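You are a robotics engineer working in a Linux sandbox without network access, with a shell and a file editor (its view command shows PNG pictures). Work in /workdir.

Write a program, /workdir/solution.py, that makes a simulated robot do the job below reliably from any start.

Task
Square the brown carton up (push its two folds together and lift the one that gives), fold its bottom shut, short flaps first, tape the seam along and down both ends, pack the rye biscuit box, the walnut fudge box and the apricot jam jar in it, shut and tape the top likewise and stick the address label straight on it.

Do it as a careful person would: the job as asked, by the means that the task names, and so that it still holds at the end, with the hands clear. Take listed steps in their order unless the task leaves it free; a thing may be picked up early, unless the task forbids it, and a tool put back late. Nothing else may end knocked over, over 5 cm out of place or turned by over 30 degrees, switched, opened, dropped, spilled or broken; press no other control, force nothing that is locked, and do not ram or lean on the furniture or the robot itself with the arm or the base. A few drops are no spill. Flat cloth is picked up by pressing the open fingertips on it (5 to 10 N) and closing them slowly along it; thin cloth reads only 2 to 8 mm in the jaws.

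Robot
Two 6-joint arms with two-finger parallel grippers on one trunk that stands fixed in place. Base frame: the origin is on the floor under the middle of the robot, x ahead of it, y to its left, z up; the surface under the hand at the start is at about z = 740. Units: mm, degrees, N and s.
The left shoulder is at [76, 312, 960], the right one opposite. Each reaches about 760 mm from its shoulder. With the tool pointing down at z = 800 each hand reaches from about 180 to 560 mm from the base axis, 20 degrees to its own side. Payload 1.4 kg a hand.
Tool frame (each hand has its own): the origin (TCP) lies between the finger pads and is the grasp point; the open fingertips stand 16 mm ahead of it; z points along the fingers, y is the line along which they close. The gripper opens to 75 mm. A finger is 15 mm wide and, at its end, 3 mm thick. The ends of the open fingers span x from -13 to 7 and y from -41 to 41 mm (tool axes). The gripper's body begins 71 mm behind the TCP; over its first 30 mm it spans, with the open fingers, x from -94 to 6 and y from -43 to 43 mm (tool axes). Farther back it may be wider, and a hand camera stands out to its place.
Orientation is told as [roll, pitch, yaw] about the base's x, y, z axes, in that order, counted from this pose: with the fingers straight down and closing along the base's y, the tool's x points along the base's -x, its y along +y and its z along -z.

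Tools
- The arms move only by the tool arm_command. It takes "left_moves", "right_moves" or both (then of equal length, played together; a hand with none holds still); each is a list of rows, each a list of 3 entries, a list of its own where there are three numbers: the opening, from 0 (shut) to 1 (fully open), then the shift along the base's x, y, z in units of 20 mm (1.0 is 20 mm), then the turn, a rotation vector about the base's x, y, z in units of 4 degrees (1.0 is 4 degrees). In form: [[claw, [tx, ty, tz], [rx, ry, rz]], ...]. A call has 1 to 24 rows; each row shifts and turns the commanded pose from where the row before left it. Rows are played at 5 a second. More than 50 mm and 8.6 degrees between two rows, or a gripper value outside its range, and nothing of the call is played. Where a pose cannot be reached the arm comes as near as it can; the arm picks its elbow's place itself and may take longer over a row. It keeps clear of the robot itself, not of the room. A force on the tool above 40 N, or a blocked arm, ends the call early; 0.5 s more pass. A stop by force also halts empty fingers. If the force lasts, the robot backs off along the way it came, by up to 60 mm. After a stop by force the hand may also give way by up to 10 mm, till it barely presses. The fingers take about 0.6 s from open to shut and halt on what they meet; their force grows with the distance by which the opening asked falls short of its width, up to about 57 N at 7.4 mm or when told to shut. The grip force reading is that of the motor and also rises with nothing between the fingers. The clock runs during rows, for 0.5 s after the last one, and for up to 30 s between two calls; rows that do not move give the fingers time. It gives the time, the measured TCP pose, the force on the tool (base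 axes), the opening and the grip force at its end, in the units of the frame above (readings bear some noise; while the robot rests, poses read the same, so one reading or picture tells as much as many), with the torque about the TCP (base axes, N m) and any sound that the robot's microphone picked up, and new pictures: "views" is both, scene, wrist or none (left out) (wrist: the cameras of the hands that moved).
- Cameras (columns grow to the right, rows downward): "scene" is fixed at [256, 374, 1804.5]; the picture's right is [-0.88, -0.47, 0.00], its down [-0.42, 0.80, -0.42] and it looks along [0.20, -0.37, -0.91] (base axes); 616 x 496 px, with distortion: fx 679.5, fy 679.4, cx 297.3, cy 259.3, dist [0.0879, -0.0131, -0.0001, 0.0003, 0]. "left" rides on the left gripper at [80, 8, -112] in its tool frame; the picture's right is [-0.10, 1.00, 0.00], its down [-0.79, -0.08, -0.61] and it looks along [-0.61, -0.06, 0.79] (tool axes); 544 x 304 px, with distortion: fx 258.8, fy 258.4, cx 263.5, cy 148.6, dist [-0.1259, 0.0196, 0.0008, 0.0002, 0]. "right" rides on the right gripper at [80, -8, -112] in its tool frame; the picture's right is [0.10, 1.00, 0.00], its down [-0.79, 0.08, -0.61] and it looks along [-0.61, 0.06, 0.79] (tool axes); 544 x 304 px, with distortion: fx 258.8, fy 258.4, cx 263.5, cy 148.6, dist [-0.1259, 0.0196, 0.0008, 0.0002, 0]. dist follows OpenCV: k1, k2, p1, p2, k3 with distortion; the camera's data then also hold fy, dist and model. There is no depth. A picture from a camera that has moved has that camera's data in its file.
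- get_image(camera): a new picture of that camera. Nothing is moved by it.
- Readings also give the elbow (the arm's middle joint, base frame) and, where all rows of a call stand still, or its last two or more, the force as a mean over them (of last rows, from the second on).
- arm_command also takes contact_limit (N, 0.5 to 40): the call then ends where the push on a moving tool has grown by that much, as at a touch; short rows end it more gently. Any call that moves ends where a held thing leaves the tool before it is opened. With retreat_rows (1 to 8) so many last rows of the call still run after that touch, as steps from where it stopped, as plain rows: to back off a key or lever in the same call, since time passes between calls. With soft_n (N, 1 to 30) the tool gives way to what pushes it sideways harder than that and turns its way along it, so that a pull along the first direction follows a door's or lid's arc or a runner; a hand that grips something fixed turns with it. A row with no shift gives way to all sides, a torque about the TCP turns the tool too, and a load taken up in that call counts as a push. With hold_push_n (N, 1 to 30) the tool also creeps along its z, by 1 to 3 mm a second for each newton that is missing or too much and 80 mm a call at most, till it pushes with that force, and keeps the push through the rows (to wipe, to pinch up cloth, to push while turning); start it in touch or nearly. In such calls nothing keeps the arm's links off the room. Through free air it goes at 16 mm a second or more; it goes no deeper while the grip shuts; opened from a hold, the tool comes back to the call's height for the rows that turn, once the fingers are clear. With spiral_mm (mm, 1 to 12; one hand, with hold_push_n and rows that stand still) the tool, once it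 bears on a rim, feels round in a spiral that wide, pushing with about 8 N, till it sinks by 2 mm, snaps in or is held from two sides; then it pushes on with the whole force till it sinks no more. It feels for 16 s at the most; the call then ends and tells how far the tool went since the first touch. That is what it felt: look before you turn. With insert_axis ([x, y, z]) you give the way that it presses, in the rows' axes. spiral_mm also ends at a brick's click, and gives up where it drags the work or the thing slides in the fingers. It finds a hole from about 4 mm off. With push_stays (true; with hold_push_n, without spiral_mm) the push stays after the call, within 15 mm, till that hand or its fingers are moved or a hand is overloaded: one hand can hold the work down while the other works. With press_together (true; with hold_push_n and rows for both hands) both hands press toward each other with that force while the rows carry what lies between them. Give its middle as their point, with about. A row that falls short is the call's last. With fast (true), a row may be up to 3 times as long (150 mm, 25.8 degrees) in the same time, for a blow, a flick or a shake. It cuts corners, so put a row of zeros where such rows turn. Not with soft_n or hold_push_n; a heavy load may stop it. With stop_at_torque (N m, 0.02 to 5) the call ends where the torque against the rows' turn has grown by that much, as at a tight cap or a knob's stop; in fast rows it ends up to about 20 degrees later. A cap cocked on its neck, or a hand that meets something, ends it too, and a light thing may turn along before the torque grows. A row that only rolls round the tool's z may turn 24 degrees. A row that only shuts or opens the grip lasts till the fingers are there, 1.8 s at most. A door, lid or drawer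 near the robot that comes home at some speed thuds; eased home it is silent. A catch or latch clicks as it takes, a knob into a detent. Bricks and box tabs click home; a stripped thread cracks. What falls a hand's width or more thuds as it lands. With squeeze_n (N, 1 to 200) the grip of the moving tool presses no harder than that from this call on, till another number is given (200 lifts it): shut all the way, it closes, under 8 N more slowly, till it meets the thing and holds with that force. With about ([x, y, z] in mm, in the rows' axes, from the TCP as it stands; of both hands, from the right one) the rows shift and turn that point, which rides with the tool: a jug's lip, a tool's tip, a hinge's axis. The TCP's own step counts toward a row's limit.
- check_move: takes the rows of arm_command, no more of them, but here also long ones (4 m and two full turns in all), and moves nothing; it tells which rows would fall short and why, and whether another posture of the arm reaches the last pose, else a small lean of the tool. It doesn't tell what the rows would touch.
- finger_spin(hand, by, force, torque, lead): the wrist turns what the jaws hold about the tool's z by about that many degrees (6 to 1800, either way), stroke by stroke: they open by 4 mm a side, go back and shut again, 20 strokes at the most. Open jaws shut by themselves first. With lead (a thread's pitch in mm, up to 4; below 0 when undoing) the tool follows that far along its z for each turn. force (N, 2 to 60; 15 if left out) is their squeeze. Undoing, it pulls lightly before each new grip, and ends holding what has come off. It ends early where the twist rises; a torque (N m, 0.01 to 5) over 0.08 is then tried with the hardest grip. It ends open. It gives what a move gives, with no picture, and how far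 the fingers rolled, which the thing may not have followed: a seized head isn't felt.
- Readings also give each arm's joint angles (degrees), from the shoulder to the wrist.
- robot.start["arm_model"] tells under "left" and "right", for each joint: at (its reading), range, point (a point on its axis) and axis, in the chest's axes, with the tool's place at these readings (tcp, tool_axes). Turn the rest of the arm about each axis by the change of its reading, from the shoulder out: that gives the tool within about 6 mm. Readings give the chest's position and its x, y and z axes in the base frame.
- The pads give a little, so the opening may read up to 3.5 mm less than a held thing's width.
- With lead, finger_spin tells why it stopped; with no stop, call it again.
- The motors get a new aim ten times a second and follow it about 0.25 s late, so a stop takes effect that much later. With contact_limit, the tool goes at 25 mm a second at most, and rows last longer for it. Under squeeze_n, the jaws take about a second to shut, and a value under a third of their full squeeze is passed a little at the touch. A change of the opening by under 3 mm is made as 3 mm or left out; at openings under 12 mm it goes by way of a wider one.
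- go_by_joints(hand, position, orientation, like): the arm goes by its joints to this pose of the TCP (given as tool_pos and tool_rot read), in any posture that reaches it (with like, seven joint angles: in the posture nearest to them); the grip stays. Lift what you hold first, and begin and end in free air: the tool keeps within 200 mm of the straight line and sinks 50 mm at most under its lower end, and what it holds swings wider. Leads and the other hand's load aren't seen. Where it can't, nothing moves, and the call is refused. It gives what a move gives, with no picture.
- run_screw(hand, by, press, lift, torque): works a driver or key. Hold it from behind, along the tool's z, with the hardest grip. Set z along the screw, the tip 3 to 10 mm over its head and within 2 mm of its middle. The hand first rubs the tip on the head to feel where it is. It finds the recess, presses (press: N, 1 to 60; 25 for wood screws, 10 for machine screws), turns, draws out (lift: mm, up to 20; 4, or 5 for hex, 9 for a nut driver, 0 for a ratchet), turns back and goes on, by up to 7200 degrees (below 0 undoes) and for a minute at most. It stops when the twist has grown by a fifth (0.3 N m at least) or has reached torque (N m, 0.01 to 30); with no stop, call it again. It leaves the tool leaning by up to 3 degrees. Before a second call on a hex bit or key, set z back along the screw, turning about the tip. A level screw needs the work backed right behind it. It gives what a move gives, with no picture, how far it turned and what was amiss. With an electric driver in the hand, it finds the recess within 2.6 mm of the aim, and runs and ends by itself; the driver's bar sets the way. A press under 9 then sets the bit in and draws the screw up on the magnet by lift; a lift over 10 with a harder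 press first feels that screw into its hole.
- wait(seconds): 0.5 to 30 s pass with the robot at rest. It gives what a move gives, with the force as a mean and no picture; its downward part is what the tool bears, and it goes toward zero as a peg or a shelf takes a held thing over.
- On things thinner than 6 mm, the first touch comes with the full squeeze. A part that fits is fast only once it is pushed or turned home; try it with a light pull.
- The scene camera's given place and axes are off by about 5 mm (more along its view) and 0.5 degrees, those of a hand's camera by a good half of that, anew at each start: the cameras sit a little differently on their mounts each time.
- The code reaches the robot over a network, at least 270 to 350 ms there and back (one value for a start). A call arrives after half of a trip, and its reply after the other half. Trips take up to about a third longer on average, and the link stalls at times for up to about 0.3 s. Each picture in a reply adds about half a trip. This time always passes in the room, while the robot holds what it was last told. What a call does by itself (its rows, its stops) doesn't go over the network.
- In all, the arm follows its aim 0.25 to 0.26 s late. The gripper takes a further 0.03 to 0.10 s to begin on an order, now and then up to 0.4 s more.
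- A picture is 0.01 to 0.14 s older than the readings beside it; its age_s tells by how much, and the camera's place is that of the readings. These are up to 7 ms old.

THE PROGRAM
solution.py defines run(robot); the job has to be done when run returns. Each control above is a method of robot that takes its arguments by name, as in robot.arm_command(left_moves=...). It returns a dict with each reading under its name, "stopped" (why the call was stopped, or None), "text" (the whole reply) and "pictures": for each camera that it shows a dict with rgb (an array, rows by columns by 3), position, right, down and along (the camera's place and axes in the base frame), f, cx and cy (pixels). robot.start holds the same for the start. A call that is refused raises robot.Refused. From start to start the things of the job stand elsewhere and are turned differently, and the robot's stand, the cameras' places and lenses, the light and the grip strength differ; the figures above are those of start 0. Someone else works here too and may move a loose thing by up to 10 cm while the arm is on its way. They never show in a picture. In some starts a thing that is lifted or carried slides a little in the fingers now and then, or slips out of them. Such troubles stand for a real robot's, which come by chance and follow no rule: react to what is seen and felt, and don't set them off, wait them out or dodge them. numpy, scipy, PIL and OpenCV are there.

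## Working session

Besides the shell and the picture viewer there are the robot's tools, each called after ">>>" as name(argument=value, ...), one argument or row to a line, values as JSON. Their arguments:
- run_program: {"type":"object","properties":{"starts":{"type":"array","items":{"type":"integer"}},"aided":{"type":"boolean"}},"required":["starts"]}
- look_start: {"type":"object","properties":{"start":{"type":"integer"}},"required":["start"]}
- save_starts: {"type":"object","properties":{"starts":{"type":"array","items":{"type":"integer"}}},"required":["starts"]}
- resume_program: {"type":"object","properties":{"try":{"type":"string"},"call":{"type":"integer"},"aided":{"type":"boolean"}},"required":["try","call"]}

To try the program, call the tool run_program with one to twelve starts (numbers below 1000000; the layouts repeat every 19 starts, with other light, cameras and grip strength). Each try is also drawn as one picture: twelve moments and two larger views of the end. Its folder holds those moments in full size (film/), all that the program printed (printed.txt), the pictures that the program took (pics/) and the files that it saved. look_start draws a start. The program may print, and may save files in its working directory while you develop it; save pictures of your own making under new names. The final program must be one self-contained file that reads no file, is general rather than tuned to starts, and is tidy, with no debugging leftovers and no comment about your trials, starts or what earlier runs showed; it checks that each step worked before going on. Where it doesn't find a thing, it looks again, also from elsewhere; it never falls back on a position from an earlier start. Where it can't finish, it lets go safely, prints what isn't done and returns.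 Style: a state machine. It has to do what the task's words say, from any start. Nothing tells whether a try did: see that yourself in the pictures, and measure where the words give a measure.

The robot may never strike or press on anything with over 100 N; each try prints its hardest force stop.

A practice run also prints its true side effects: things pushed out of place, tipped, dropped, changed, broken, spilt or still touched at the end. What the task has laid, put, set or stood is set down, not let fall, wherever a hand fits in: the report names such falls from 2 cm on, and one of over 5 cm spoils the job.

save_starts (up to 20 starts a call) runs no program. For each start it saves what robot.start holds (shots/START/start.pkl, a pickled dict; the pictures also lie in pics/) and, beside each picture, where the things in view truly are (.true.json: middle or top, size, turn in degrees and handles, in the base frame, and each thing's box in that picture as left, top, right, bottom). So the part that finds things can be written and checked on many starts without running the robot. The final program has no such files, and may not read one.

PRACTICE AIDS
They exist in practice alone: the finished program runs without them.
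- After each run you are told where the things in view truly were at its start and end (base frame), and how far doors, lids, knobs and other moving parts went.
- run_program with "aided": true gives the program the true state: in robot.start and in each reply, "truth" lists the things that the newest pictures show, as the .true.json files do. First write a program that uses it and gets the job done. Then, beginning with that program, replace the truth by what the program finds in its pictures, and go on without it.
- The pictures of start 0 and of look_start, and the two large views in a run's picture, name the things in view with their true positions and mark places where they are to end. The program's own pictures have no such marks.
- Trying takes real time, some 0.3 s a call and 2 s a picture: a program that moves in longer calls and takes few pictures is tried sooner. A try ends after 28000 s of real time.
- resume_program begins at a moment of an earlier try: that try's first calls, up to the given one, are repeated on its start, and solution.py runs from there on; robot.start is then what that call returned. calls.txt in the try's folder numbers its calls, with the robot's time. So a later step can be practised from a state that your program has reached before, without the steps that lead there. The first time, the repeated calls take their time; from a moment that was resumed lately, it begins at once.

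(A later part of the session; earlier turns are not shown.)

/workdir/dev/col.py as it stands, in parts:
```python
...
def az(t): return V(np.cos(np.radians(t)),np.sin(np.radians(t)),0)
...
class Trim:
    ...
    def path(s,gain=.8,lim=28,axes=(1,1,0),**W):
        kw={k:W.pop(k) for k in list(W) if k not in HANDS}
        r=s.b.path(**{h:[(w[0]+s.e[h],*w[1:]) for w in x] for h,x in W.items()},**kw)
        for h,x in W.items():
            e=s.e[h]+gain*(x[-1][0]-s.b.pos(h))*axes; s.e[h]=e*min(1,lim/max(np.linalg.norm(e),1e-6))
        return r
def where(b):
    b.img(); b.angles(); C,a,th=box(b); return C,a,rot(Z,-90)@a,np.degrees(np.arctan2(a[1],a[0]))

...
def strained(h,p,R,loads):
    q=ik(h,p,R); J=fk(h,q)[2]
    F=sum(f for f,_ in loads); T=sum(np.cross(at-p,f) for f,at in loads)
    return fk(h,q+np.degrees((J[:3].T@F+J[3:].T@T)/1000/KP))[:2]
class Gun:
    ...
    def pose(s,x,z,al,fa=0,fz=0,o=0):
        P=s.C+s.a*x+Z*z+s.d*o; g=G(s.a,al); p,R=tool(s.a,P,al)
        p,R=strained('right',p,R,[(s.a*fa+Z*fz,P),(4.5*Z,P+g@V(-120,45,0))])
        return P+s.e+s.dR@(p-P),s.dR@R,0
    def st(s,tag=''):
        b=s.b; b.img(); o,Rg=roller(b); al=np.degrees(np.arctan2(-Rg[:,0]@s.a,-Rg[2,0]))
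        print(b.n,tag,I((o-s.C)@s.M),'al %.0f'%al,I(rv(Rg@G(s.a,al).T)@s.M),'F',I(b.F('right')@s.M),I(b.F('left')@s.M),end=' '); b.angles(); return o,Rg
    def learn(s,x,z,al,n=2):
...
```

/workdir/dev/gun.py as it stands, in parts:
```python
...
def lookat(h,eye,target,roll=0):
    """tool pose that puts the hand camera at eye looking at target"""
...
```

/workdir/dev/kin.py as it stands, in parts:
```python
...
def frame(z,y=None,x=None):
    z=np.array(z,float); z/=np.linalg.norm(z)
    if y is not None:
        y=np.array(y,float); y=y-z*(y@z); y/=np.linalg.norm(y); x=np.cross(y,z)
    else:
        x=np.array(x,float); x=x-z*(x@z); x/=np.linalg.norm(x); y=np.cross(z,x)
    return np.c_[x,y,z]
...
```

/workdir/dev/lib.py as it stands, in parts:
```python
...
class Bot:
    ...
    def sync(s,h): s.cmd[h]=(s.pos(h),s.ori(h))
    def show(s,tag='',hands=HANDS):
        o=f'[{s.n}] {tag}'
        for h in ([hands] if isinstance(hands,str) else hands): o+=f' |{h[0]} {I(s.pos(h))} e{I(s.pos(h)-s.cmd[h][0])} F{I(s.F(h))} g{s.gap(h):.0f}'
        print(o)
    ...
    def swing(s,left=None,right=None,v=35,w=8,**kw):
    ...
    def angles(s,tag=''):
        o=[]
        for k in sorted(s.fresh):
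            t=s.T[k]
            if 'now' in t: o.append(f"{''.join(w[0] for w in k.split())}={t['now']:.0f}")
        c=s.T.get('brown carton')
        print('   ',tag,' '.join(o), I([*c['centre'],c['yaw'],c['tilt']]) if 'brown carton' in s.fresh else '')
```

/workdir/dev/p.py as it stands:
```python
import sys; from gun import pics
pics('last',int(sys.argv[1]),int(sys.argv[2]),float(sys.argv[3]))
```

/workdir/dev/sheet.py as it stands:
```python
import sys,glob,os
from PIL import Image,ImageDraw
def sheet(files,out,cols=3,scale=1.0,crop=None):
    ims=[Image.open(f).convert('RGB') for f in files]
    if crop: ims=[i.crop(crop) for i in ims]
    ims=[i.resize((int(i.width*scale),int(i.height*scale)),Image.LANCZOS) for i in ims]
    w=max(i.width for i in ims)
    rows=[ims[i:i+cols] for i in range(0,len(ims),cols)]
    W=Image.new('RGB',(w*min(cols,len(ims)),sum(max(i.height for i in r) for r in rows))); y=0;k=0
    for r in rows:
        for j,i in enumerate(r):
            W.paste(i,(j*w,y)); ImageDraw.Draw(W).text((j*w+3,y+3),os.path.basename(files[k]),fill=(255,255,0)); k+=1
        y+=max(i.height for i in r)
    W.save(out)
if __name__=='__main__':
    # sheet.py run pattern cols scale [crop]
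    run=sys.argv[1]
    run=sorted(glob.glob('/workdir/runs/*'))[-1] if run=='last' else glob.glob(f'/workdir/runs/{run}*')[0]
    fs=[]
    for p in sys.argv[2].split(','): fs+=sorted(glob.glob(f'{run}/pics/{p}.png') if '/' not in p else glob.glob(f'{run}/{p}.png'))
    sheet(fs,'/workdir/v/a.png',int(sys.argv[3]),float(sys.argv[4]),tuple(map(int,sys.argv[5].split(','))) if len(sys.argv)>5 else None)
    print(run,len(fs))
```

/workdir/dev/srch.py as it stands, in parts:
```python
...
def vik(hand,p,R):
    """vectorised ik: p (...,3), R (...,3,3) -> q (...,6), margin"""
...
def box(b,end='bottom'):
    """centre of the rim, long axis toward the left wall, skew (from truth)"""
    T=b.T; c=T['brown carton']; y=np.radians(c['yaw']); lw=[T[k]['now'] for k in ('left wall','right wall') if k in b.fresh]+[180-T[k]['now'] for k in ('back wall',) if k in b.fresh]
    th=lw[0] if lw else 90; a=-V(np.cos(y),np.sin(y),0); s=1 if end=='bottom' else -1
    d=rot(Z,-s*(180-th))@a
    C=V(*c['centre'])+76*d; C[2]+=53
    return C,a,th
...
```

View /workdir/v/a.png

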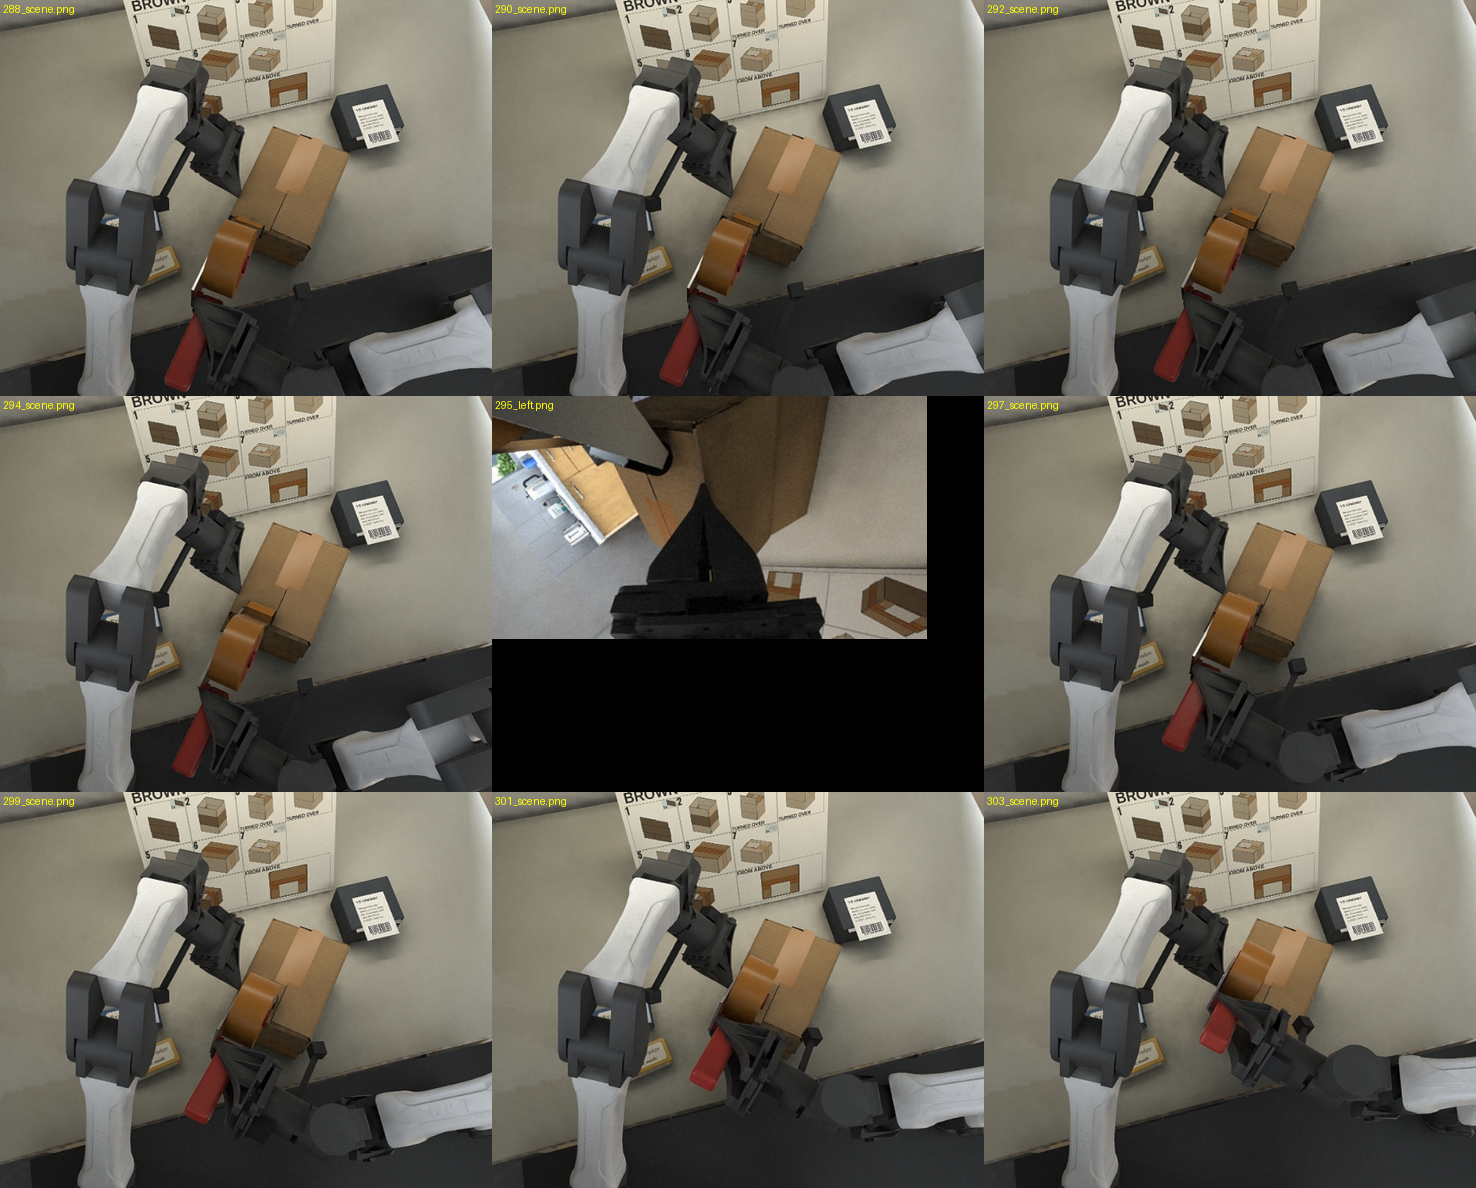

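```bash
cd /workdir; python3 - <<'E'
s=open('dev/col.py').read()
s=s.replace("""I(b.F('left')@s.M),end=' '); b.angles(); return o,Rg""","""I(b.F('left')@s.M),'box',I((box(b)[0]-s.C)@s.M) if 'brown carton' in b.fresh else ''); return o,Rg""")
open('dev/col.py','w').write(s)
E
cat > solution.py <<'E'
import sys; sys.path.insert(0,'/workdir/dev')
from col import *
def run(robot):
    b=Bot(robot); b.verb=200
    C,a=b.S['C'],b.S['a']; g=Gun(b,C,a); d=g.d
    b.by('left',Z*90+a*10,v=10); b.by('left',a*30+Z*10+d*20); b.sync('left')
    R=frame(U(-Z-d*.7-a*.36),x=a); t=lambda z:tip(C+a*20+d*55+Z*z,R,0)
    b.path(left=[(b.pos('left')+d*50,R,0),t(40)]); e=t(40)[0]-b.pos('left'); print(e)
    b.go(left=(t(8)[0]+e,R),v=8); b.show()
    p,Rr=strained('left',t(3)[0],R,[(-14*Z,C+a*20+d*55)]); b.go(left=(p+e,Rr,0),v=5,w=2); b.show(); g.st('hold2'); b.img('left')
    g.run([(20,14,15,1,-7),(55,14,35,1,-7),(85,14,55,1,-6),(104,14,65,0,-3),(120,6,70,0,0),(118,-12,70,-3,0),(116,-30,70,-5,0),(116,-52,70,-5,0)])
    b.img('left')
    g.run([(116,-52,55,-4,0),(117,-52,45,-3,0),(118,-52,35,-3,0),(120,-52,25,-3,0)])
E

```

```text
(no output)
```

>>> resume_program(
  try="059_start7",
  call=213,
  aided=true,
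)

```text
start 7: the program ran to its end; ended at 378 s after 32 calls; force stops 0; side effects: parcel back bottom is still touched; parcel gun is still touched; picture: runs/061_start7/film.png
truly, at the start (base frame, mm): brown carton middle [359.0, 25.0, 742.0], turned -90.0 degrees; rye biscuit box middle [400.0, 240.0, 760.0], turned -90.0 degrees; brown carton inside top [312.0, 25.0, 818.0], turned -90.0 degrees; walnut fudge box middle [305.0, 212.0, 758.0], turned -80.0 degrees; apricot jam jar middle [495.0, 230.0, 765.0], turned -90.0 degrees; address label middle [485.0, -320.0, 815.0], turned -90.0 degrees; brown carton back wall middle [359.0, -125.0, 751.0], turned to 178.0 degrees (shut 90.0, open 0.0); brown carton back bottom flap middle [268.0, -125.0, 751.0], turned to 0.0 degrees (shut 90.0, open 0.0); brown carton back top flap middle [451.0, -125.0, 751.0], turned to 0.0 degrees (shut 90.0, open 0.0); brown carton front bottom flap middle [268.0, 25.0, 742.0], turned to 0.0 degrees (shut 90.0, open 0.0); brown carton left wall middle [359.0, 50.0, 748.0], turned to 2.0 degrees (shut 90.0, open 0.0); brown carton left bottom flap middle [272.0, 50.0, 748.0], turned to 0.0 degrees (shut 90.0, open 0.0); brown carton left top flap middle [447.0, 50.0, 748.0], turned to 0.0 degrees (shut 90.0, open 0.0); brown carton front top flap middle [451.0, 25.0, 742.0], turned to 0.0 degrees (shut 90.0, open 0.0); label feeder middle [515.0, -320.0, 777.0], turned -90.0 degrees; red tape gun middle [386.0, -455.0, 769.0], turned 0.0 degrees
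truly, at the end (base frame, mm): brown carton middle [325.0, -119.0, 865.0], turned -41.0 degrees; rye biscuit box middle [400.0, 240.0, 760.0], turned -90.0 degrees; brown carton inside top [374.0, -62.0, 914.0], turned -41.0 degrees; walnut fudge box middle [304.0, 214.0, 758.0], turned -80.0 degrees; address label middle [485.0, -320.0, 815.0], turned -90.0 degrees; brown carton back bottom flap middle [394.0, -28.0, 921.0], turned to 90.3 degrees (shut 90.0, open 0.0); red tape gun middle [287.0, 14.0, 1077.0], turned -32.0 degrees; brown carton back wall middle [420.0, 2.0, 869.0], turned to 87.6 degrees (shut 90.0, open 0.0); brown carton left bottom flap middle [324.0, -17.0, 916.0], turned to 90.0 degrees (shut 90.0, open 0.0); brown carton front bottom flap middle [349.0, -91.0, 920.0], turned to 89.8 degrees (shut 90.0, open 0.0); brown carton right bottom flap middle [419.0, -102.0, 916.0], turned to 90.0 degrees (shut 90.0, open 0.0); brown carton left wall middle [295.0, 7.0, 867.0], turned to 92.4 degrees (shut 90.0, open 0.0); brown carton right wall middle [450.0, -125.0, 867.0], turned to 92.4 degrees (shut 90.0, open 0.0); brown carton back top flap middle [422.0, 4.0, 778.0], turned to -2.4 degrees (shut 90.0, open 0.0); brown carton left top flap middle [297.0, 8.0, 780.0], turned to 1.4 degrees (shut 90.0, open 0.0); parcel leaflet middle [705.0, -70.0, 873.0], turned -90.0 degrees
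truly, parts that move: brown carton back wall turns from 90 (shut) to 0 (open) degrees: 178 at the start, 87.6 to 178 on the way, 87.6 at the end; brown carton back bottom flap turns from 90 (shut) to 0 (open) degrees: 0 at the start, 0 to 90.3 on the way, 90.3 at the end; brown carton back top flap turns from 90 (shut) to 0 (open) degrees: 0 at the start, -2.4 to 0 on the way, -2.4 at the end; brown carton front bottom flap turns from 90 (shut) to 0 (open) degrees: 0 at the start, 0 to 89.8 on the way, 89.8 at the end; brown carton left wall turns from 90 (shut) to 0 (open) degrees: 2 at the start, 2 to 92.4 on the way, 92.4 at the end; brown carton left bottom flap turns from 90 (shut) to 0 (open) degrees: 0 at the start, 0 to 90 on the way, 90 at the end; brown carton left top flap turns from 90 (shut) to 0 (open) degrees: 0 at the start, 0 to 1.4 on the way, 1.4 at the end; brown carton front top flap turns from 90 (shut) to 0 (open) degrees: 0 at the start, 0 to 0 on the way, 0 at the end
state restored
[ 2.8 -2.7 -0.8]
[4]  |l (394,4,944) e(-3,2,2) F(2,-1,1) g0 |r (405,-82,1114) e(3,0,25) F(1,0,2) g22
[5]  |l (393,4,937) e(-10,-13,22) F(3,1,18) g0 |r (405,-82,1114) e(3,1,24) F(1,-2,3) g22
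6 hold2 (-3,-4,12) al -2 (0,0,1) F (-1,-1,3) (-1,3,18) box (0,2,-3)
  [8] note ['heard: rip, rip']
9 (20, 14, 15, 1, -7) (22,-4,12) al 15 (1,0,1) F (0,0,1) (2,0,16) box (0,0,-3)
  [10] note ['heard: rip, rip']
11 (55, 14, 35, 1, -7) (54,-7,12) al 36 (2,0,1) F (-1,-3,2) (1,1,16) box (0,0,-3)
  [12] note ['heard: rip']
13 (85, 14, 55, 1, -6) (87,-5,12) al 55 (2,0,2) F (-2,-2,-3) (2,1,16) box (0,0,-3)
15 (104, 14, 65, 0, -3) (104,-5,16) al 66 (3,0,2) F (-3,-2,-4) (1,1,17) box (0,0,-3)
17 (120, 6, 70, 0, 0) (117,-2,21) al 73 (2,0,2) F (-3,-2,-3) (1,2,17) box (0,0,-3)
19 (118, -12, 70, -3, 0) (105,-7,12) al 76 (2,0,1) F (-1,-3,-3) (1,1,16) box (0,0,-3)
  [20] note ['heard: rip']
21 (116, -30, 70, -5, 0) (95,-9,13) al 80 (2,0,0) F (0,1,2) (1,1,17) box (0,0,-3)
23 (116, -52, 70, -5, 0) (89,-9,13) al 86 (2,0,0) F (1,-1,5) (0,1,17) box (0,0,-3)
  [25] note ['heard: rip']
26 (116, -52, 55, -4, 0) (71,-8,13) al 72 (0,0,-1) F (0,1,4) (0,0,16) box (0,0,-4)
28 (117, -52, 45, -3, 0) (65,-5,12) al 61 (-2,0,-2) F (1,-2,8) (1,1,16) box (0,0,-4)
  [29] note ['heard: rip']
30 (118, -52, 35, -3, 0) (60,4,13) al 51 (-4,0,-3) F (2,-1,9) (1,1,17) box (0,0,-4)
32 (120, -52, 25, -3, 0) (65,18,14) al 38 (-8,0,-3) F (0,0,8) (1,1,16) box (0,0,-4)
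```

```bash
cd /workdir; python3 dev/p.py 9 3 0.8
```

```text
(no output)
```

View /workdir/v/a.png

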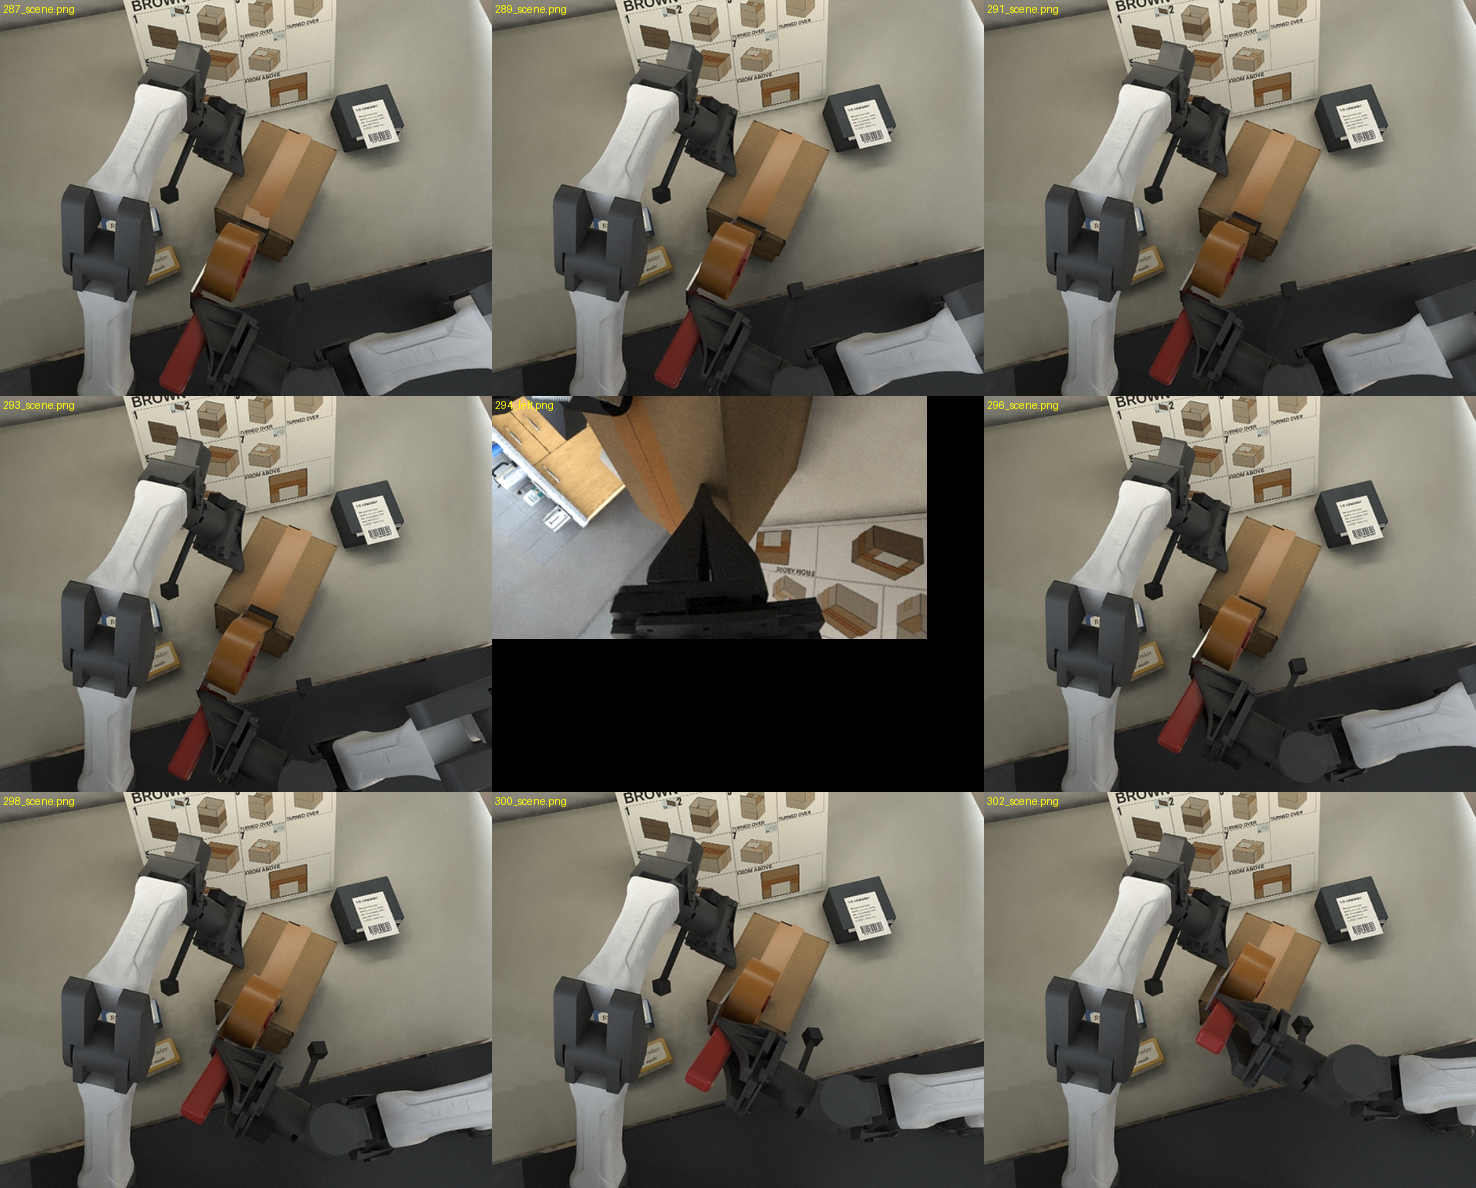

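```bash
cd /workdir; cat > solution.py <<'E'
import sys; sys.path.insert(0,'/workdir/dev')
from col import *
def run(robot):
    b=Bot(robot); b.verb=200
    C,a=b.S['C'],b.S['a']; g=Gun(b,C,a); d=g.d
    g.run([(135,-5,70),(135,-30,70),(116,-35,70,-4,0),(116,-65,70,-5,0)])
    b.img('left')
    g.run([(116,-62,58,-4,0),(117,-60,48,-3,0),(118,-58,38,-3,0),(120,-56,28,-3,0),(124,-56,18,-3,0)])
    g.run([(170,-50,30)])
E

```

```text
(no output)
```

>>> resume_program(
  try="061_start7",
  call=229,
  aided=true,
)

```text
start 7: the program ran to its end; ended at 386 s after 21 calls; force stops 0; side effects: parcel back bottom is still touched; parcel gun is still touched; picture: runs/062_start7/film.png
truly, at the start (base frame, mm): brown carton middle [359.0, 25.0, 742.0], turned -90.0 degrees; rye biscuit box middle [400.0, 240.0, 760.0], turned -90.0 degrees; brown carton inside top [312.0, 25.0, 818.0], turned -90.0 degrees; walnut fudge box middle [305.0, 212.0, 758.0], turned -80.0 degrees; apricot jam jar middle [495.0, 230.0, 765.0], turned -90.0 degrees; address label middle [485.0, -320.0, 815.0], turned -90.0 degrees; brown carton back wall middle [359.0, -125.0, 751.0], turned to 178.0 degrees (shut 90.0, open 0.0); brown carton back bottom flap middle [268.0, -125.0, 751.0], turned to 0.0 degrees (shut 90.0, open 0.0); brown carton back top flap middle [451.0, -125.0, 751.0], turned to 0.0 degrees (shut 90.0, open 0.0); brown carton front bottom flap middle [268.0, 25.0, 742.0], turned to 0.0 degrees (shut 90.0, open 0.0); brown carton left wall middle [359.0, 50.0, 748.0], turned to 2.0 degrees (shut 90.0, open 0.0); brown carton left bottom flap middle [272.0, 50.0, 748.0], turned to 0.0 degrees (shut 90.0, open 0.0); brown carton left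 top flap middle [447.0, 50.0, 748.0], turned to 0.0 degrees (shut 90.0, open 0.0); brown carton front top flap middle [451.0, 25.0, 742.0], turned to 0.0 degrees (shut 90.0, open 0.0); label feeder middle [515.0, -320.0, 777.0], turned -90.0 degrees; red tape gun middle [386.0, -455.0, 769.0], turned 0.0 degrees
truly, at the end (base frame, mm): brown carton middle [326.0, -119.0, 866.0], turned -40.0 degrees; rye biscuit box middle [400.0, 240.0, 760.0], turned -90.0 degrees; brown carton inside top [375.0, -61.0, 914.0], turned -40.0 degrees; walnut fudge box middle [304.0, 214.0, 758.0], turned -80.0 degrees; address label middle [485.0, -320.0, 815.0], turned -90.0 degrees; brown carton back bottom flap middle [395.0, -28.0, 921.0], turned to 90.3 degrees (shut 90.0, open 0.0); red tape gun middle [220.0, 66.0, 1021.0], turned -40.0 degrees; brown carton back wall middle [420.0, 2.0, 869.0], turned to 87.6 degrees (shut 90.0, open 0.0); brown carton left bottom flap middle [325.0, -17.0, 917.0], turned to 90.0 degrees (shut 90.0, open 0.0); brown carton front bottom flap middle [350.0, -91.0, 920.0], turned to 89.7 degrees (shut 90.0, open 0.0); brown carton right bottom flap middle [420.0, -102.0, 916.0], turned to 90.0 degrees (shut 90.0, open 0.0); brown carton left wall middle [296.0, 8.0, 867.0], turned to 92.4 degrees (shut 90.0, open 0.0); brown carton right wall middle [451.0, -124.0, 867.0], turned to 92.4 degrees (shut 90.0, open 0.0); brown carton back top flap middle [423.0, 4.0, 778.0], turned to -2.1 degrees (shut 90.0, open 0.0); brown carton left top flap middle [297.0, 8.0, 780.0], turned to 1.4 degrees (shut 90.0, open 0.0); parcel leaflet middle [705.0, -70.0, 873.0], turned -90.0 degrees
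truly, parts that move: brown carton back wall turns from 90 (shut) to 0 (open) degrees: 178 at the start, 87.6 to 178 on the way, 87.6 at the end; brown carton back bottom flap turns from 90 (shut) to 0 (open) degrees: 0 at the start, 0 to 90.3 on the way, 90.3 at the end; brown carton back top flap turns from 90 (shut) to 0 (open) degrees: 0 at the start, -2.1 to 0 on the way, -2.1 at the end; brown carton front bottom flap turns from 90 (shut) to 0 (open) degrees: 0 at the start, 0 to 89.8 on the way, 89.7 at the end; brown carton left wall turns from 90 (shut) to 0 (open) degrees: 2 at the start, 2 to 92.4 on the way, 92.4 at the end; brown carton left bottom flap turns from 90 (shut) to 0 (open) degrees: 0 at the start, 0 to 90 on the way, 90 at the end; brown carton left top flap turns from 90 (shut) to 0 (open) degrees: 0 at the start, 0 to 1.4 on the way, 1.4 at the end; brown carton front top flap turns from 90 (shut) to 0 (open) degrees: 0 at the start, 0 to 0 on the way, 0 at the end
state restored
2 (135, -5, 70) (132,-1,7) al 72 (2,0,2) F (-2,-1,-3) (1,1,17) box (0,0,-3)
4 (135, -30, 70) (131,-1,-14) al 73 (2,0,2) F (0,0,-2) (1,1,18) box (0,0,-3)
  [5] note ['heard: rip']
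6 (116, -35, 70, -4, 0) (116,-1,-21) al 73 (2,0,3) F (7,1,-2) (1,1,17) box (0,0,-3)
  [7] note ['heard: rip']
8 (116, -65, 70, -5, 0) (116,1,-49) al 73 (1,0,3) F (5,-1,-4) (0,1,17) box (1,1,-3)
11 (116, -62, 58, -4, 0) (115,-1,-49) al 61 (1,0,2) F (7,3,-6) (1,1,17) box (1,1,-3)
13 (117, -60, 48, -3, 0) (115,-1,-49) al 50 (0,0,2) F (5,1,-6) (0,1,17) box (1,1,-3)
  [14] note ['heard: snap']
15 (118, -58, 38, -3, 0) (116,1,-48) al 40 (0,0,2) F (5,0,-6) (1,1,17) box (1,1,-3)
17 (120, -56, 28, -3, 0) (122,1,-48) al 29 (-1,0,2) F (5,2,-5) (0,1,17) box (1,1,-3)
19 (124, -56, 18, -3, 0) (124,9,-43) al 20 (-2,0,2) F (4,3,-2) (1,1,17) box (1,1,-3)
21 (170, -50, 30) (164,-4,-48) al 32 (1,0,1) F (-2,-2,-4) (-1,2,17) box (1,1,-3)
```

```bash
cd /workdir; python3 - <<'E'
import sys,glob; sys.path.insert(0,'dev')
from sheet import sheet
fs=sorted(glob.glob(sorted(glob.glob('runs/*'))[-1]+'/pics/*scene.png'))[-8:]
sheet(fs,'v/a.png',4,1.5,(210,180,450,430))
E
```

```text
(no output)
```

View /workdir/v/a.png

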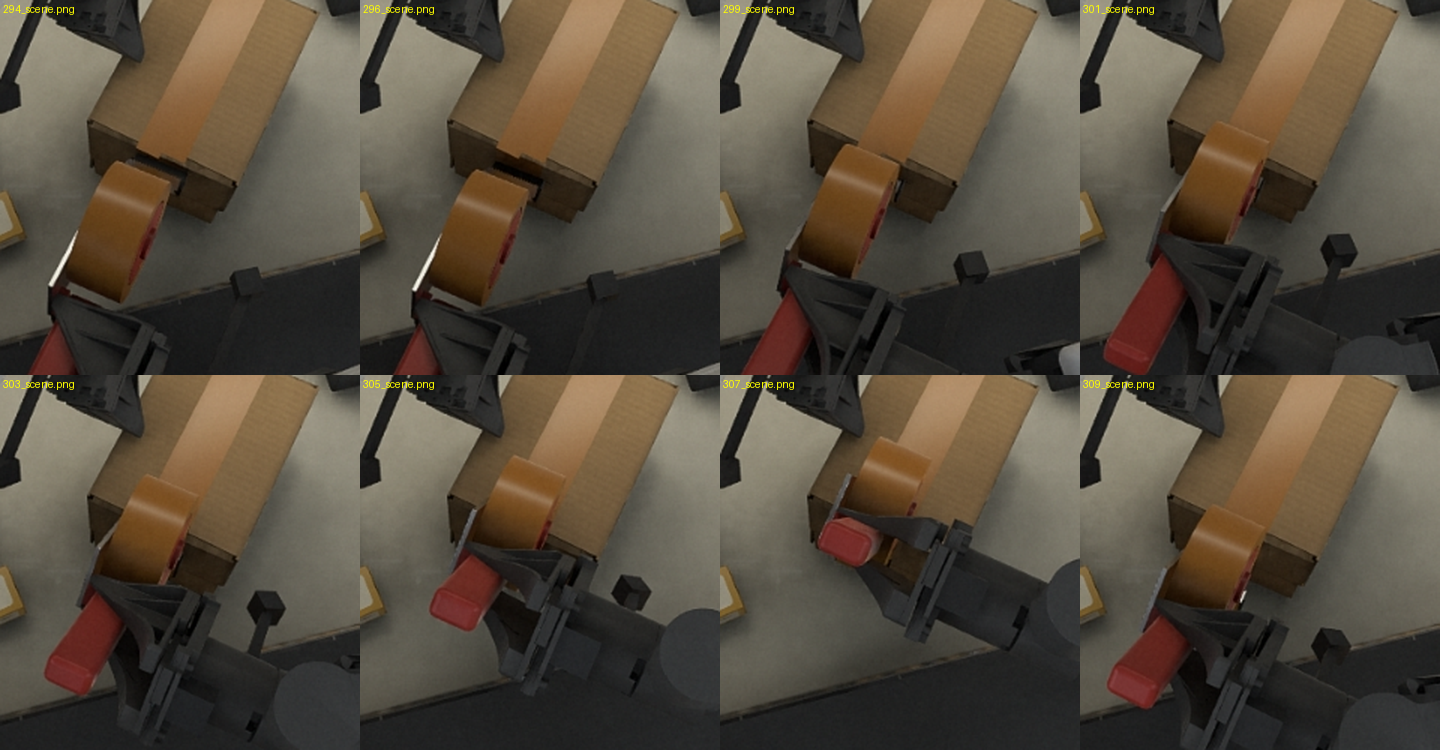

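```bash
cd /workdir; cat > solution.py <<'E'
import sys; sys.path.insert(0,'/workdir/dev')
from col import *
def run(robot):
    b=Bot(robot); b.verb=200
    C,a=b.S['C'],b.S['a']; g=Gun(b,C,a); d=g.d
    b.go(right=g.pose(170,60,20)); b.by('left',Z*60+d*40); b.go(right=g.pose(60,90,0,o=-60))
    g0=V(386,-455,769); o=g0+V(141.5,-50.5,0); c=V(424,-447,0); Rg=rot(Z,55); o=c+Rg@(o-c)
    R=Rg@rot(Z,-180)@D; p=o+Rg@V(-175,33.5,-5)
    b.swing(right=(p+Z*170,R,0)); b.mv('right',p+Z*20,v=15); b.show(); b.mv('right',p+Z*2,v=6); b.show(); b.jaw('right',.7); b.by('right',Z*120); b.img(); print(b.T['red tape gun'])
    b.swing(right=lookat('right',C-a*200-d*120+Z*40,C-a*100-Z*30),left=lookat('left',C+a*190+d*100+Z*90,C+a*100-Z*30)); b.img('left'); b.img('right'); where(b)
E
tail -2 runs/062*/calls.txt
```

```text
249 385.7 s arm_command
250 386.1 s get_image
```

>>> resume_program(
  try="062_start7",
  call=249,
  aided=true,
)

```text
start 7: the program ran to its end; ended at 415 s after 14 calls; force stops 0; side effects: parcel is still touched; parcel back is still touched; picture: runs/063_start7/film.png
truly, at the start (base frame, mm): brown carton middle [359.0, 25.0, 742.0], turned -90.0 degrees; rye biscuit box middle [400.0, 240.0, 760.0], turned -90.0 degrees; brown carton inside top [312.0, 25.0, 818.0], turned -90.0 degrees; walnut fudge box middle [305.0, 212.0, 758.0], turned -80.0 degrees; apricot jam jar middle [495.0, 230.0, 765.0], turned -90.0 degrees; address label middle [485.0, -320.0, 815.0], turned -90.0 degrees; brown carton back wall middle [359.0, -125.0, 751.0], turned to 178.0 degrees (shut 90.0, open 0.0); brown carton back bottom flap middle [268.0, -125.0, 751.0], turned to 0.0 degrees (shut 90.0, open 0.0); brown carton back top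 flap middle [451.0, -125.0, 751.0], turned to 0.0 degrees (shut 90.0, open 0.0); brown carton front bottom flap middle [268.0, 25.0, 742.0], turned to 0.0 degrees (shut 90.0, open 0.0); brown carton left wall middle [359.0, 50.0, 748.0], turned to 2.0 degrees (shut 90.0, open 0.0); brown carton left bottom flap middle [272.0, 50.0, 748.0], turned to 0.0 degrees (shut 90.0, open 0.0); brown carton left top flap middle [447.0, 50.0, 748.0], turned to 0.0 degrees (shut 90.0, open 0.0); brown carton front top flap middle [451.0, 25.0, 742.0], turned to 0.0 degrees (shut 90.0, open 0.0); label feeder middle [515.0, -320.0, 777.0], turned -90.0 degrees; red tape gun middle [386.0, -455.0, 769.0], turned 0.0 degrees
truly, at the end (base frame, mm): brown carton middle [312.0, -115.0, 868.0], turned -27.0 degrees; rye biscuit box middle [400.0, 240.0, 760.0], turned -90.0 degrees; brown carton inside top [346.0, -47.0, 916.0], turned -27.0 degrees; walnut fudge box middle [304.0, 214.0, 758.0], turned -80.0 degrees; apricot jam jar middle [495.0, 230.0, 765.0], turned -90.0 degrees; address label middle [485.0, -320.0, 815.0], turned -90.0 degrees; brown carton left bottom flap middle [287.0, -15.0, 917.0], turned to 89.9 degrees (shut 90.0, open 0.0); brown carton back bottom flap middle [358.0, -10.0, 923.0], turned to 90.2 degrees (shut 90.0, open 0.0); brown carton right wall middle [435.0, -92.0, 871.0], turned to 92.4 degrees (shut 90.0, open 0.0); brown carton left wall middle [254.0, 1.0, 867.0], turned to 92.4 degrees (shut 90.0, open 0.0); brown carton right bottom flap middle [399.0, -76.0, 920.0], turned to 89.9 degrees (shut 90.0, open 0.0); brown carton back wall middle [376.0, 24.0, 870.0], turned to 87.6 degrees (shut 90.0, open 0.0); brown carton front bottom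 flap middle [328.0, -81.0, 922.0], turned to 89.6 degrees (shut 90.0, open 0.0); brown carton right top flap middle [437.0, -92.0, 783.0], turned to -0.8 degrees (shut 90.0, open 0.0); brown carton left top flap middle [256.0, 1.0, 780.0], turned to 1.3 degrees (shut 90.0, open 0.0); brown carton back top flap middle [380.0, 29.0, 779.0], turned to -7.1 degrees (shut 90.0, open 0.0)
truly, parts that move: brown carton back wall turns from 90 (shut) to 0 (open) degrees: 178 at the start, 87.6 to 178 on the way, 87.6 at the end; brown carton back bottom flap turns from 90 (shut) to 0 (open) degrees: 0 at the start, 0 to 90.3 on the way, 90.2 at the end; brown carton back top flap turns from 90 (shut) to 0 (open) degrees: 0 at the start, -7.1 to 1.2 on the way, -7.1 at the end; brown carton front bottom flap turns from 90 (shut) to 0 (open) degrees: 0 at the start, 0 to 89.7 on the way, 89.6 at the end; brown carton left wall turns from 90 (shut) to 0 (open) degrees: 2 at the start, 2 to 92.4 on the way, 92.4 at the end; brown carton left bottom flap turns from 90 (shut) to 0 (open) degrees: 0 at the start, 0 to 90 on the way, 89.9 at the end; brown carton left top flap turns from 90 (shut) to 0 (open) degrees: 0 at the start, 0 to 1.4 on the way, 1.3 at the end; brown carton front top flap turns from 90 (shut) to 0 (open) degrees: 0 at the start, 0 to 0 on the way, 0 at the end
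state restored
[5]  |l (425,48,977) e(-4,1,2) F(-1,0,-1) g0 |r (405,-527,798) e(1,-7,14) F(0,0,-3) g22
[6]  |l (425,48,977) e(-4,1,2) F(-3,2,-1) g0 |r (408,-527,781) e(5,-7,15) F(-1,-2,1) g22
{'name': 'red tape gun', 'centre': [419.0, -489.0, 769.0], 'size': [307.0, 125.0, 58.0], 'yaw': 58.0, 'tilt': 0, 'foot_top_z': [740.0, 798.0], 'handles': [[384.0, -578.0, 769.0]]}
     bbf=90 btf=-7 bw=88 fbf=90 lbf=90 ltf=1 lw=92 rbf=90 rtf=-1 rw=92 (312,-115,868,-27,89)
```

```bash
cd /workdir; python3 dev/p.py 4 2 1.2
```

```text
(no output)
```

View /workdir/v/a.png

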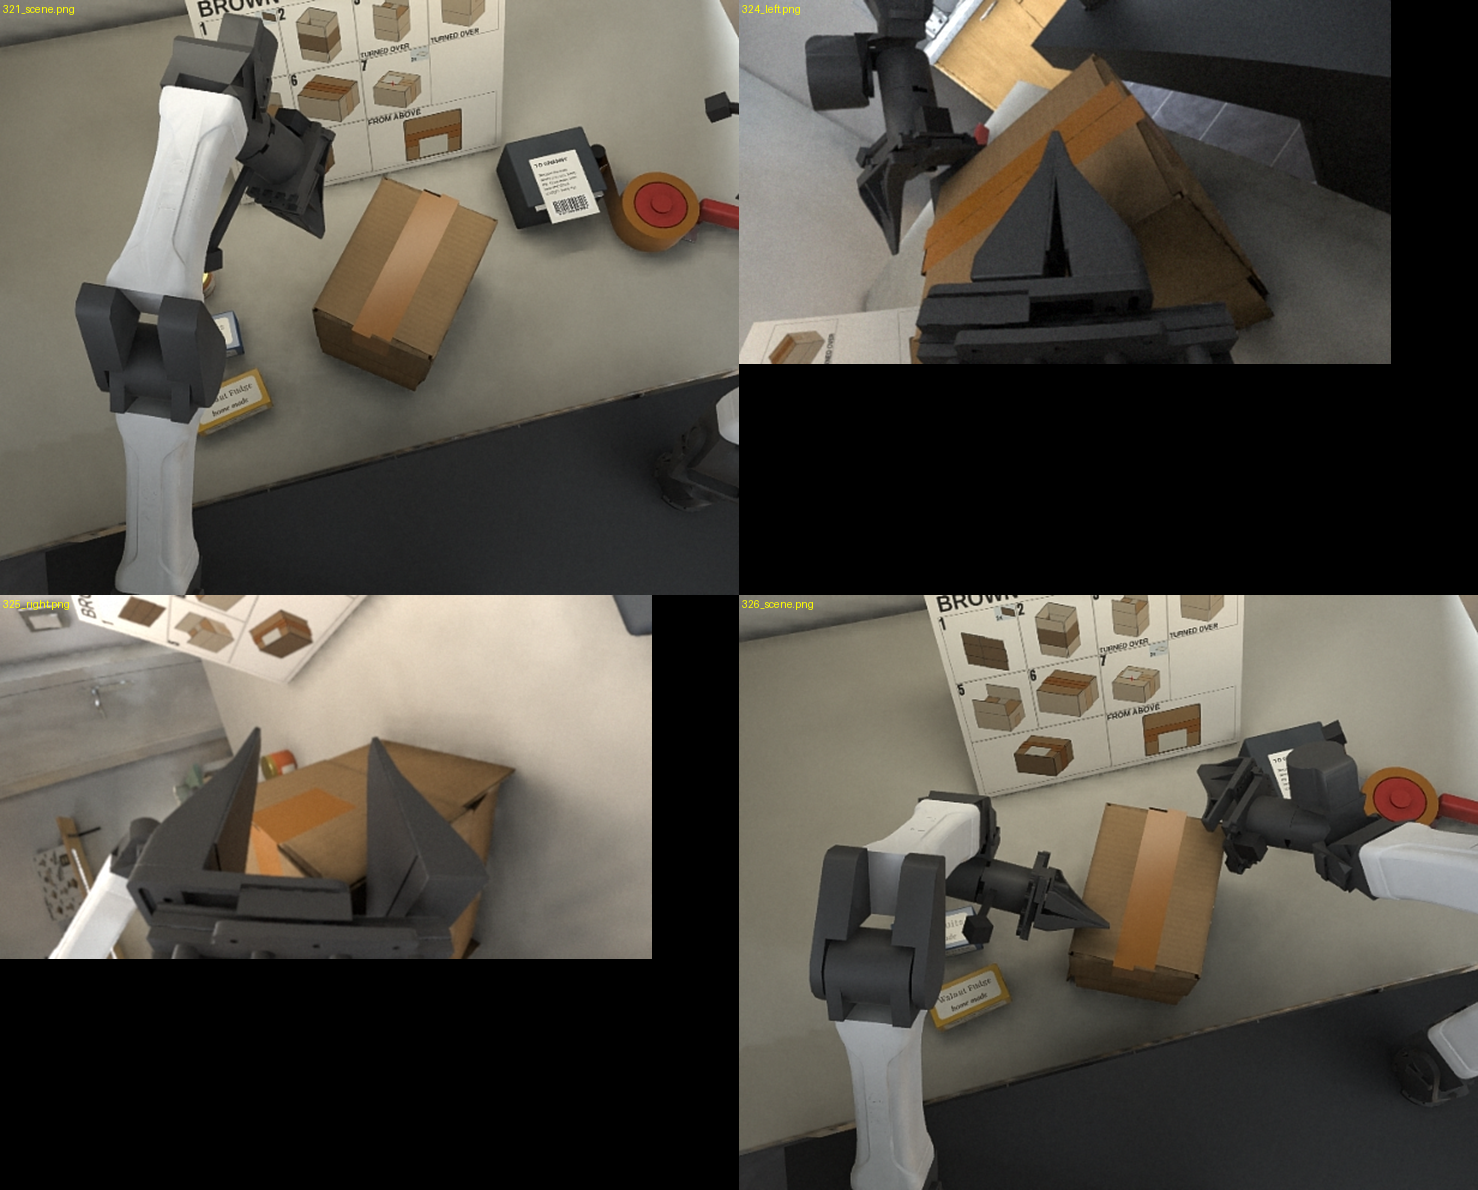

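```bash
cd /workdir; python3 - <<'E'
from PIL import Image
import glob
A=[('runs/062_start7/pics/292_scene.png',(270,230,380,340)),('runs/062_start7/pics/294_scene.png',(270,230,380,340)),('runs/062_start7/pics/296_scene.png',(270,230,380,340)),('runs/063_start7/pics/321_scene.png',(255,230,365,340)),('runs/063_start7/pics/324_left.png',(270,30,420,180)),('runs/063_start7/pics/325_right.png',(190,130,330,270))]
W=Image.new('RGB',(1350,900))
for i,(f,c) in enumerate(A): W.paste(Image.open(f).crop(c).resize((450,450),Image.LANCZOS).point(lambda v:min(255,v*1.5)),(i%3*450,i//3*450))
W.save('v/a.png')
E
```

```text
(no output)
```

View /workdir/v/a.png

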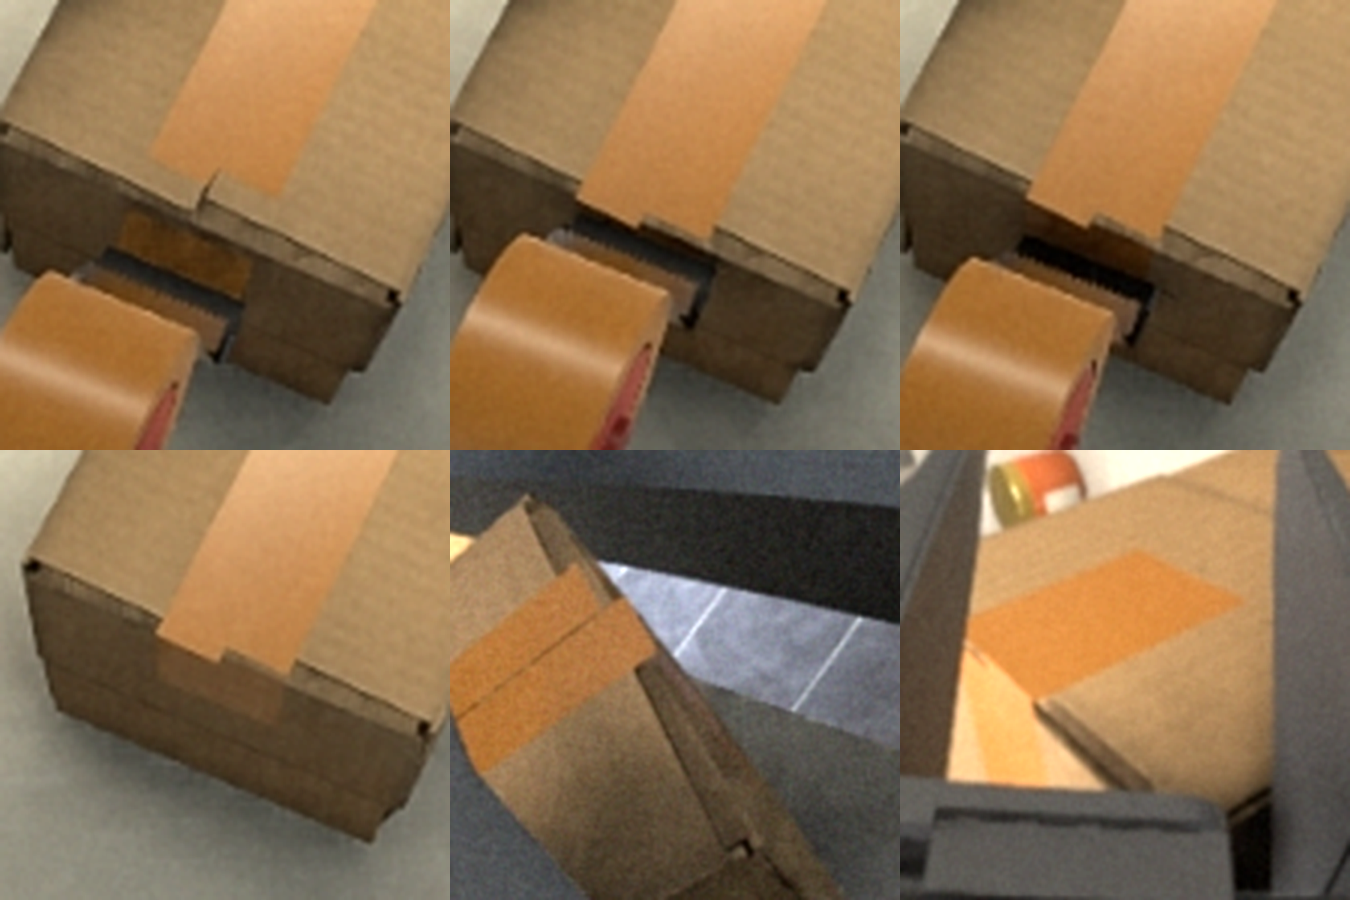

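```bash
cd /workdir; cat > dev/t.py <<'E'
from col import *
PH=np.arange(-55,56,5.)
def marg(h,C,d,th,z,gap=25):
    s=1 if h=='right' else -1; n=s*d; a=np.cross(Z,d)
    y=rot(d,th)@a; e=np.cross(y,n)
    zz=np.cos(np.radians(PH))[:,None]*n+np.sin(np.radians(PH))[:,None]*e
    R=np.stack([np.cross(y,zz),np.tile(y,(len(PH),1)),zz],-1)
    p=V(C[0],C[1],z)-n*79-16*zz
    return vik(h,p,R)
def best(h,C,d,t0,sg,z0,z1,zh,span=180):
    st=[(t0,z0)]+[(t0,z) for z in np.linspace(z0,zh,4)[1:]]+[(t0+sg*t,zh) for t in range(10,span+1,10)]+[(t0+sg*span,z) for z in np.linspace(zh,z1,4)[1:]]
    Qs=[marg(h,C,d,*x) for x in st]; val=Qs[0][1].copy(); back=[]
    for (q0,_),(q1,m) in zip(Qs,Qs[1:]):
        ok=(np.abs(q0[:,None]-q1[None]).max(-1)<30)&(np.abs(PH[:,None]-PH[None])<=10)
        c=np.where(ok,val[:,None]-.01*np.abs(PH[:,None]-PH[None]),-99); back.append(c.argmax(0)); val=np.minimum(c.max(0),m)
    i=val.argmax(); P=[i]
    for k in back[::-1]: P.append(k[P[-1]])
    return val[i],PH[P[::-1]]
for h in ('right','left'):
  for T in (150,165,180):
    d=rot(Z,-90)@az(T)
    for span in (180,90):
      r=max(((*best(h,V(420,20,0),d,t0,sg,845,815,zh,span),t0,sg,zh) for t0 in range(0,360,15) for sg in (1,-1) for zh in (900,950,1000)),key=lambda x:x[0])
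      print(h,T,span,'m%.0f'%r[0],r[2:],I(r[1]))
E
cd dev; time python3 t.py
```

```text
right 150 180 m-4 (120, -1, 1000) (-45,-45,-45,-45,-40,-35,-30,-25,-20,-15,-10,-10,-10,-10,-10,-10,-5,0,5,10,15,20,25,30,35)
right 150 90 m34 (300, 1, 900) (55,55,55,55,55,55,55,55,55,55,55,55,55,55,55,55)
right 165 180 m6 (120, -1, 1000) (-50,-50,-50,-50,-50,-40,-30,-20,-10,-10,-5,-5,-5,-5,-5,-5,-5,-5,-5,-5,5,15,25,35,45)
right 165 90 m25 (315, 1, 900) (55,55,55,50,45,45,45,45,45,45,45,45,40,40,40,40)
right 180 180 m7 (165, -1, 1000) (-35,-35,-35,-35,-35,-35,-35,-35,-35,-35,-25,-15,-5,-5,-5,-5,0,0,0,0,0,0,0,5,5)
right 180 90 m23 (300, 1, 900) (55,55,55,50,40,30,30,30,30,30,30,30,30,30,30,30)
left 150 180 m-57 (240, 1, 900) (-55,-55,-55,-55,-55,-55,-55,-55,-55,-55,-55,-55,-55,-55,-50,-45,-45,-45,-45,-45,-45,-40,-40,-40,-40)
left 150 90 m0 (270, 1, 900) (-35,-35,-40,-45,-55,-55,-55,-55,-55,-55,-55,-55,-55,-55,-55,-55)
left 165 180 m-39 (255, 1, 900) (-30,-30,-30,-30,-30,-30,-30,-30,-30,-30,-30,-30,-30,-30,-30,-30,-30,-30,-20,-10,-5,-5,-5,-5,-5)
left 165 90 m3 (270, 1, 900) (-20,-20,-25,-25,-25,-25,-25,-25,-25,-25,-25,-25,-25,-25,-25,-25)
left 180 180 m1 (135, 1, 1000) (25,15,5,0,0,0,0,0,0,0,0,0,0,0,-5,-5,-5,-5,-5,-5,-5,-5,-5,-5,-5)
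left 180 90 m22 (300, 1, 900) (-25,-25,-25,-25,-25,-25,-25,-25,-25,-25,-25,-25,-25,-25,-25,-25)
real	0m7.702s
user	0m7.767s
sys	0m0.052s
```

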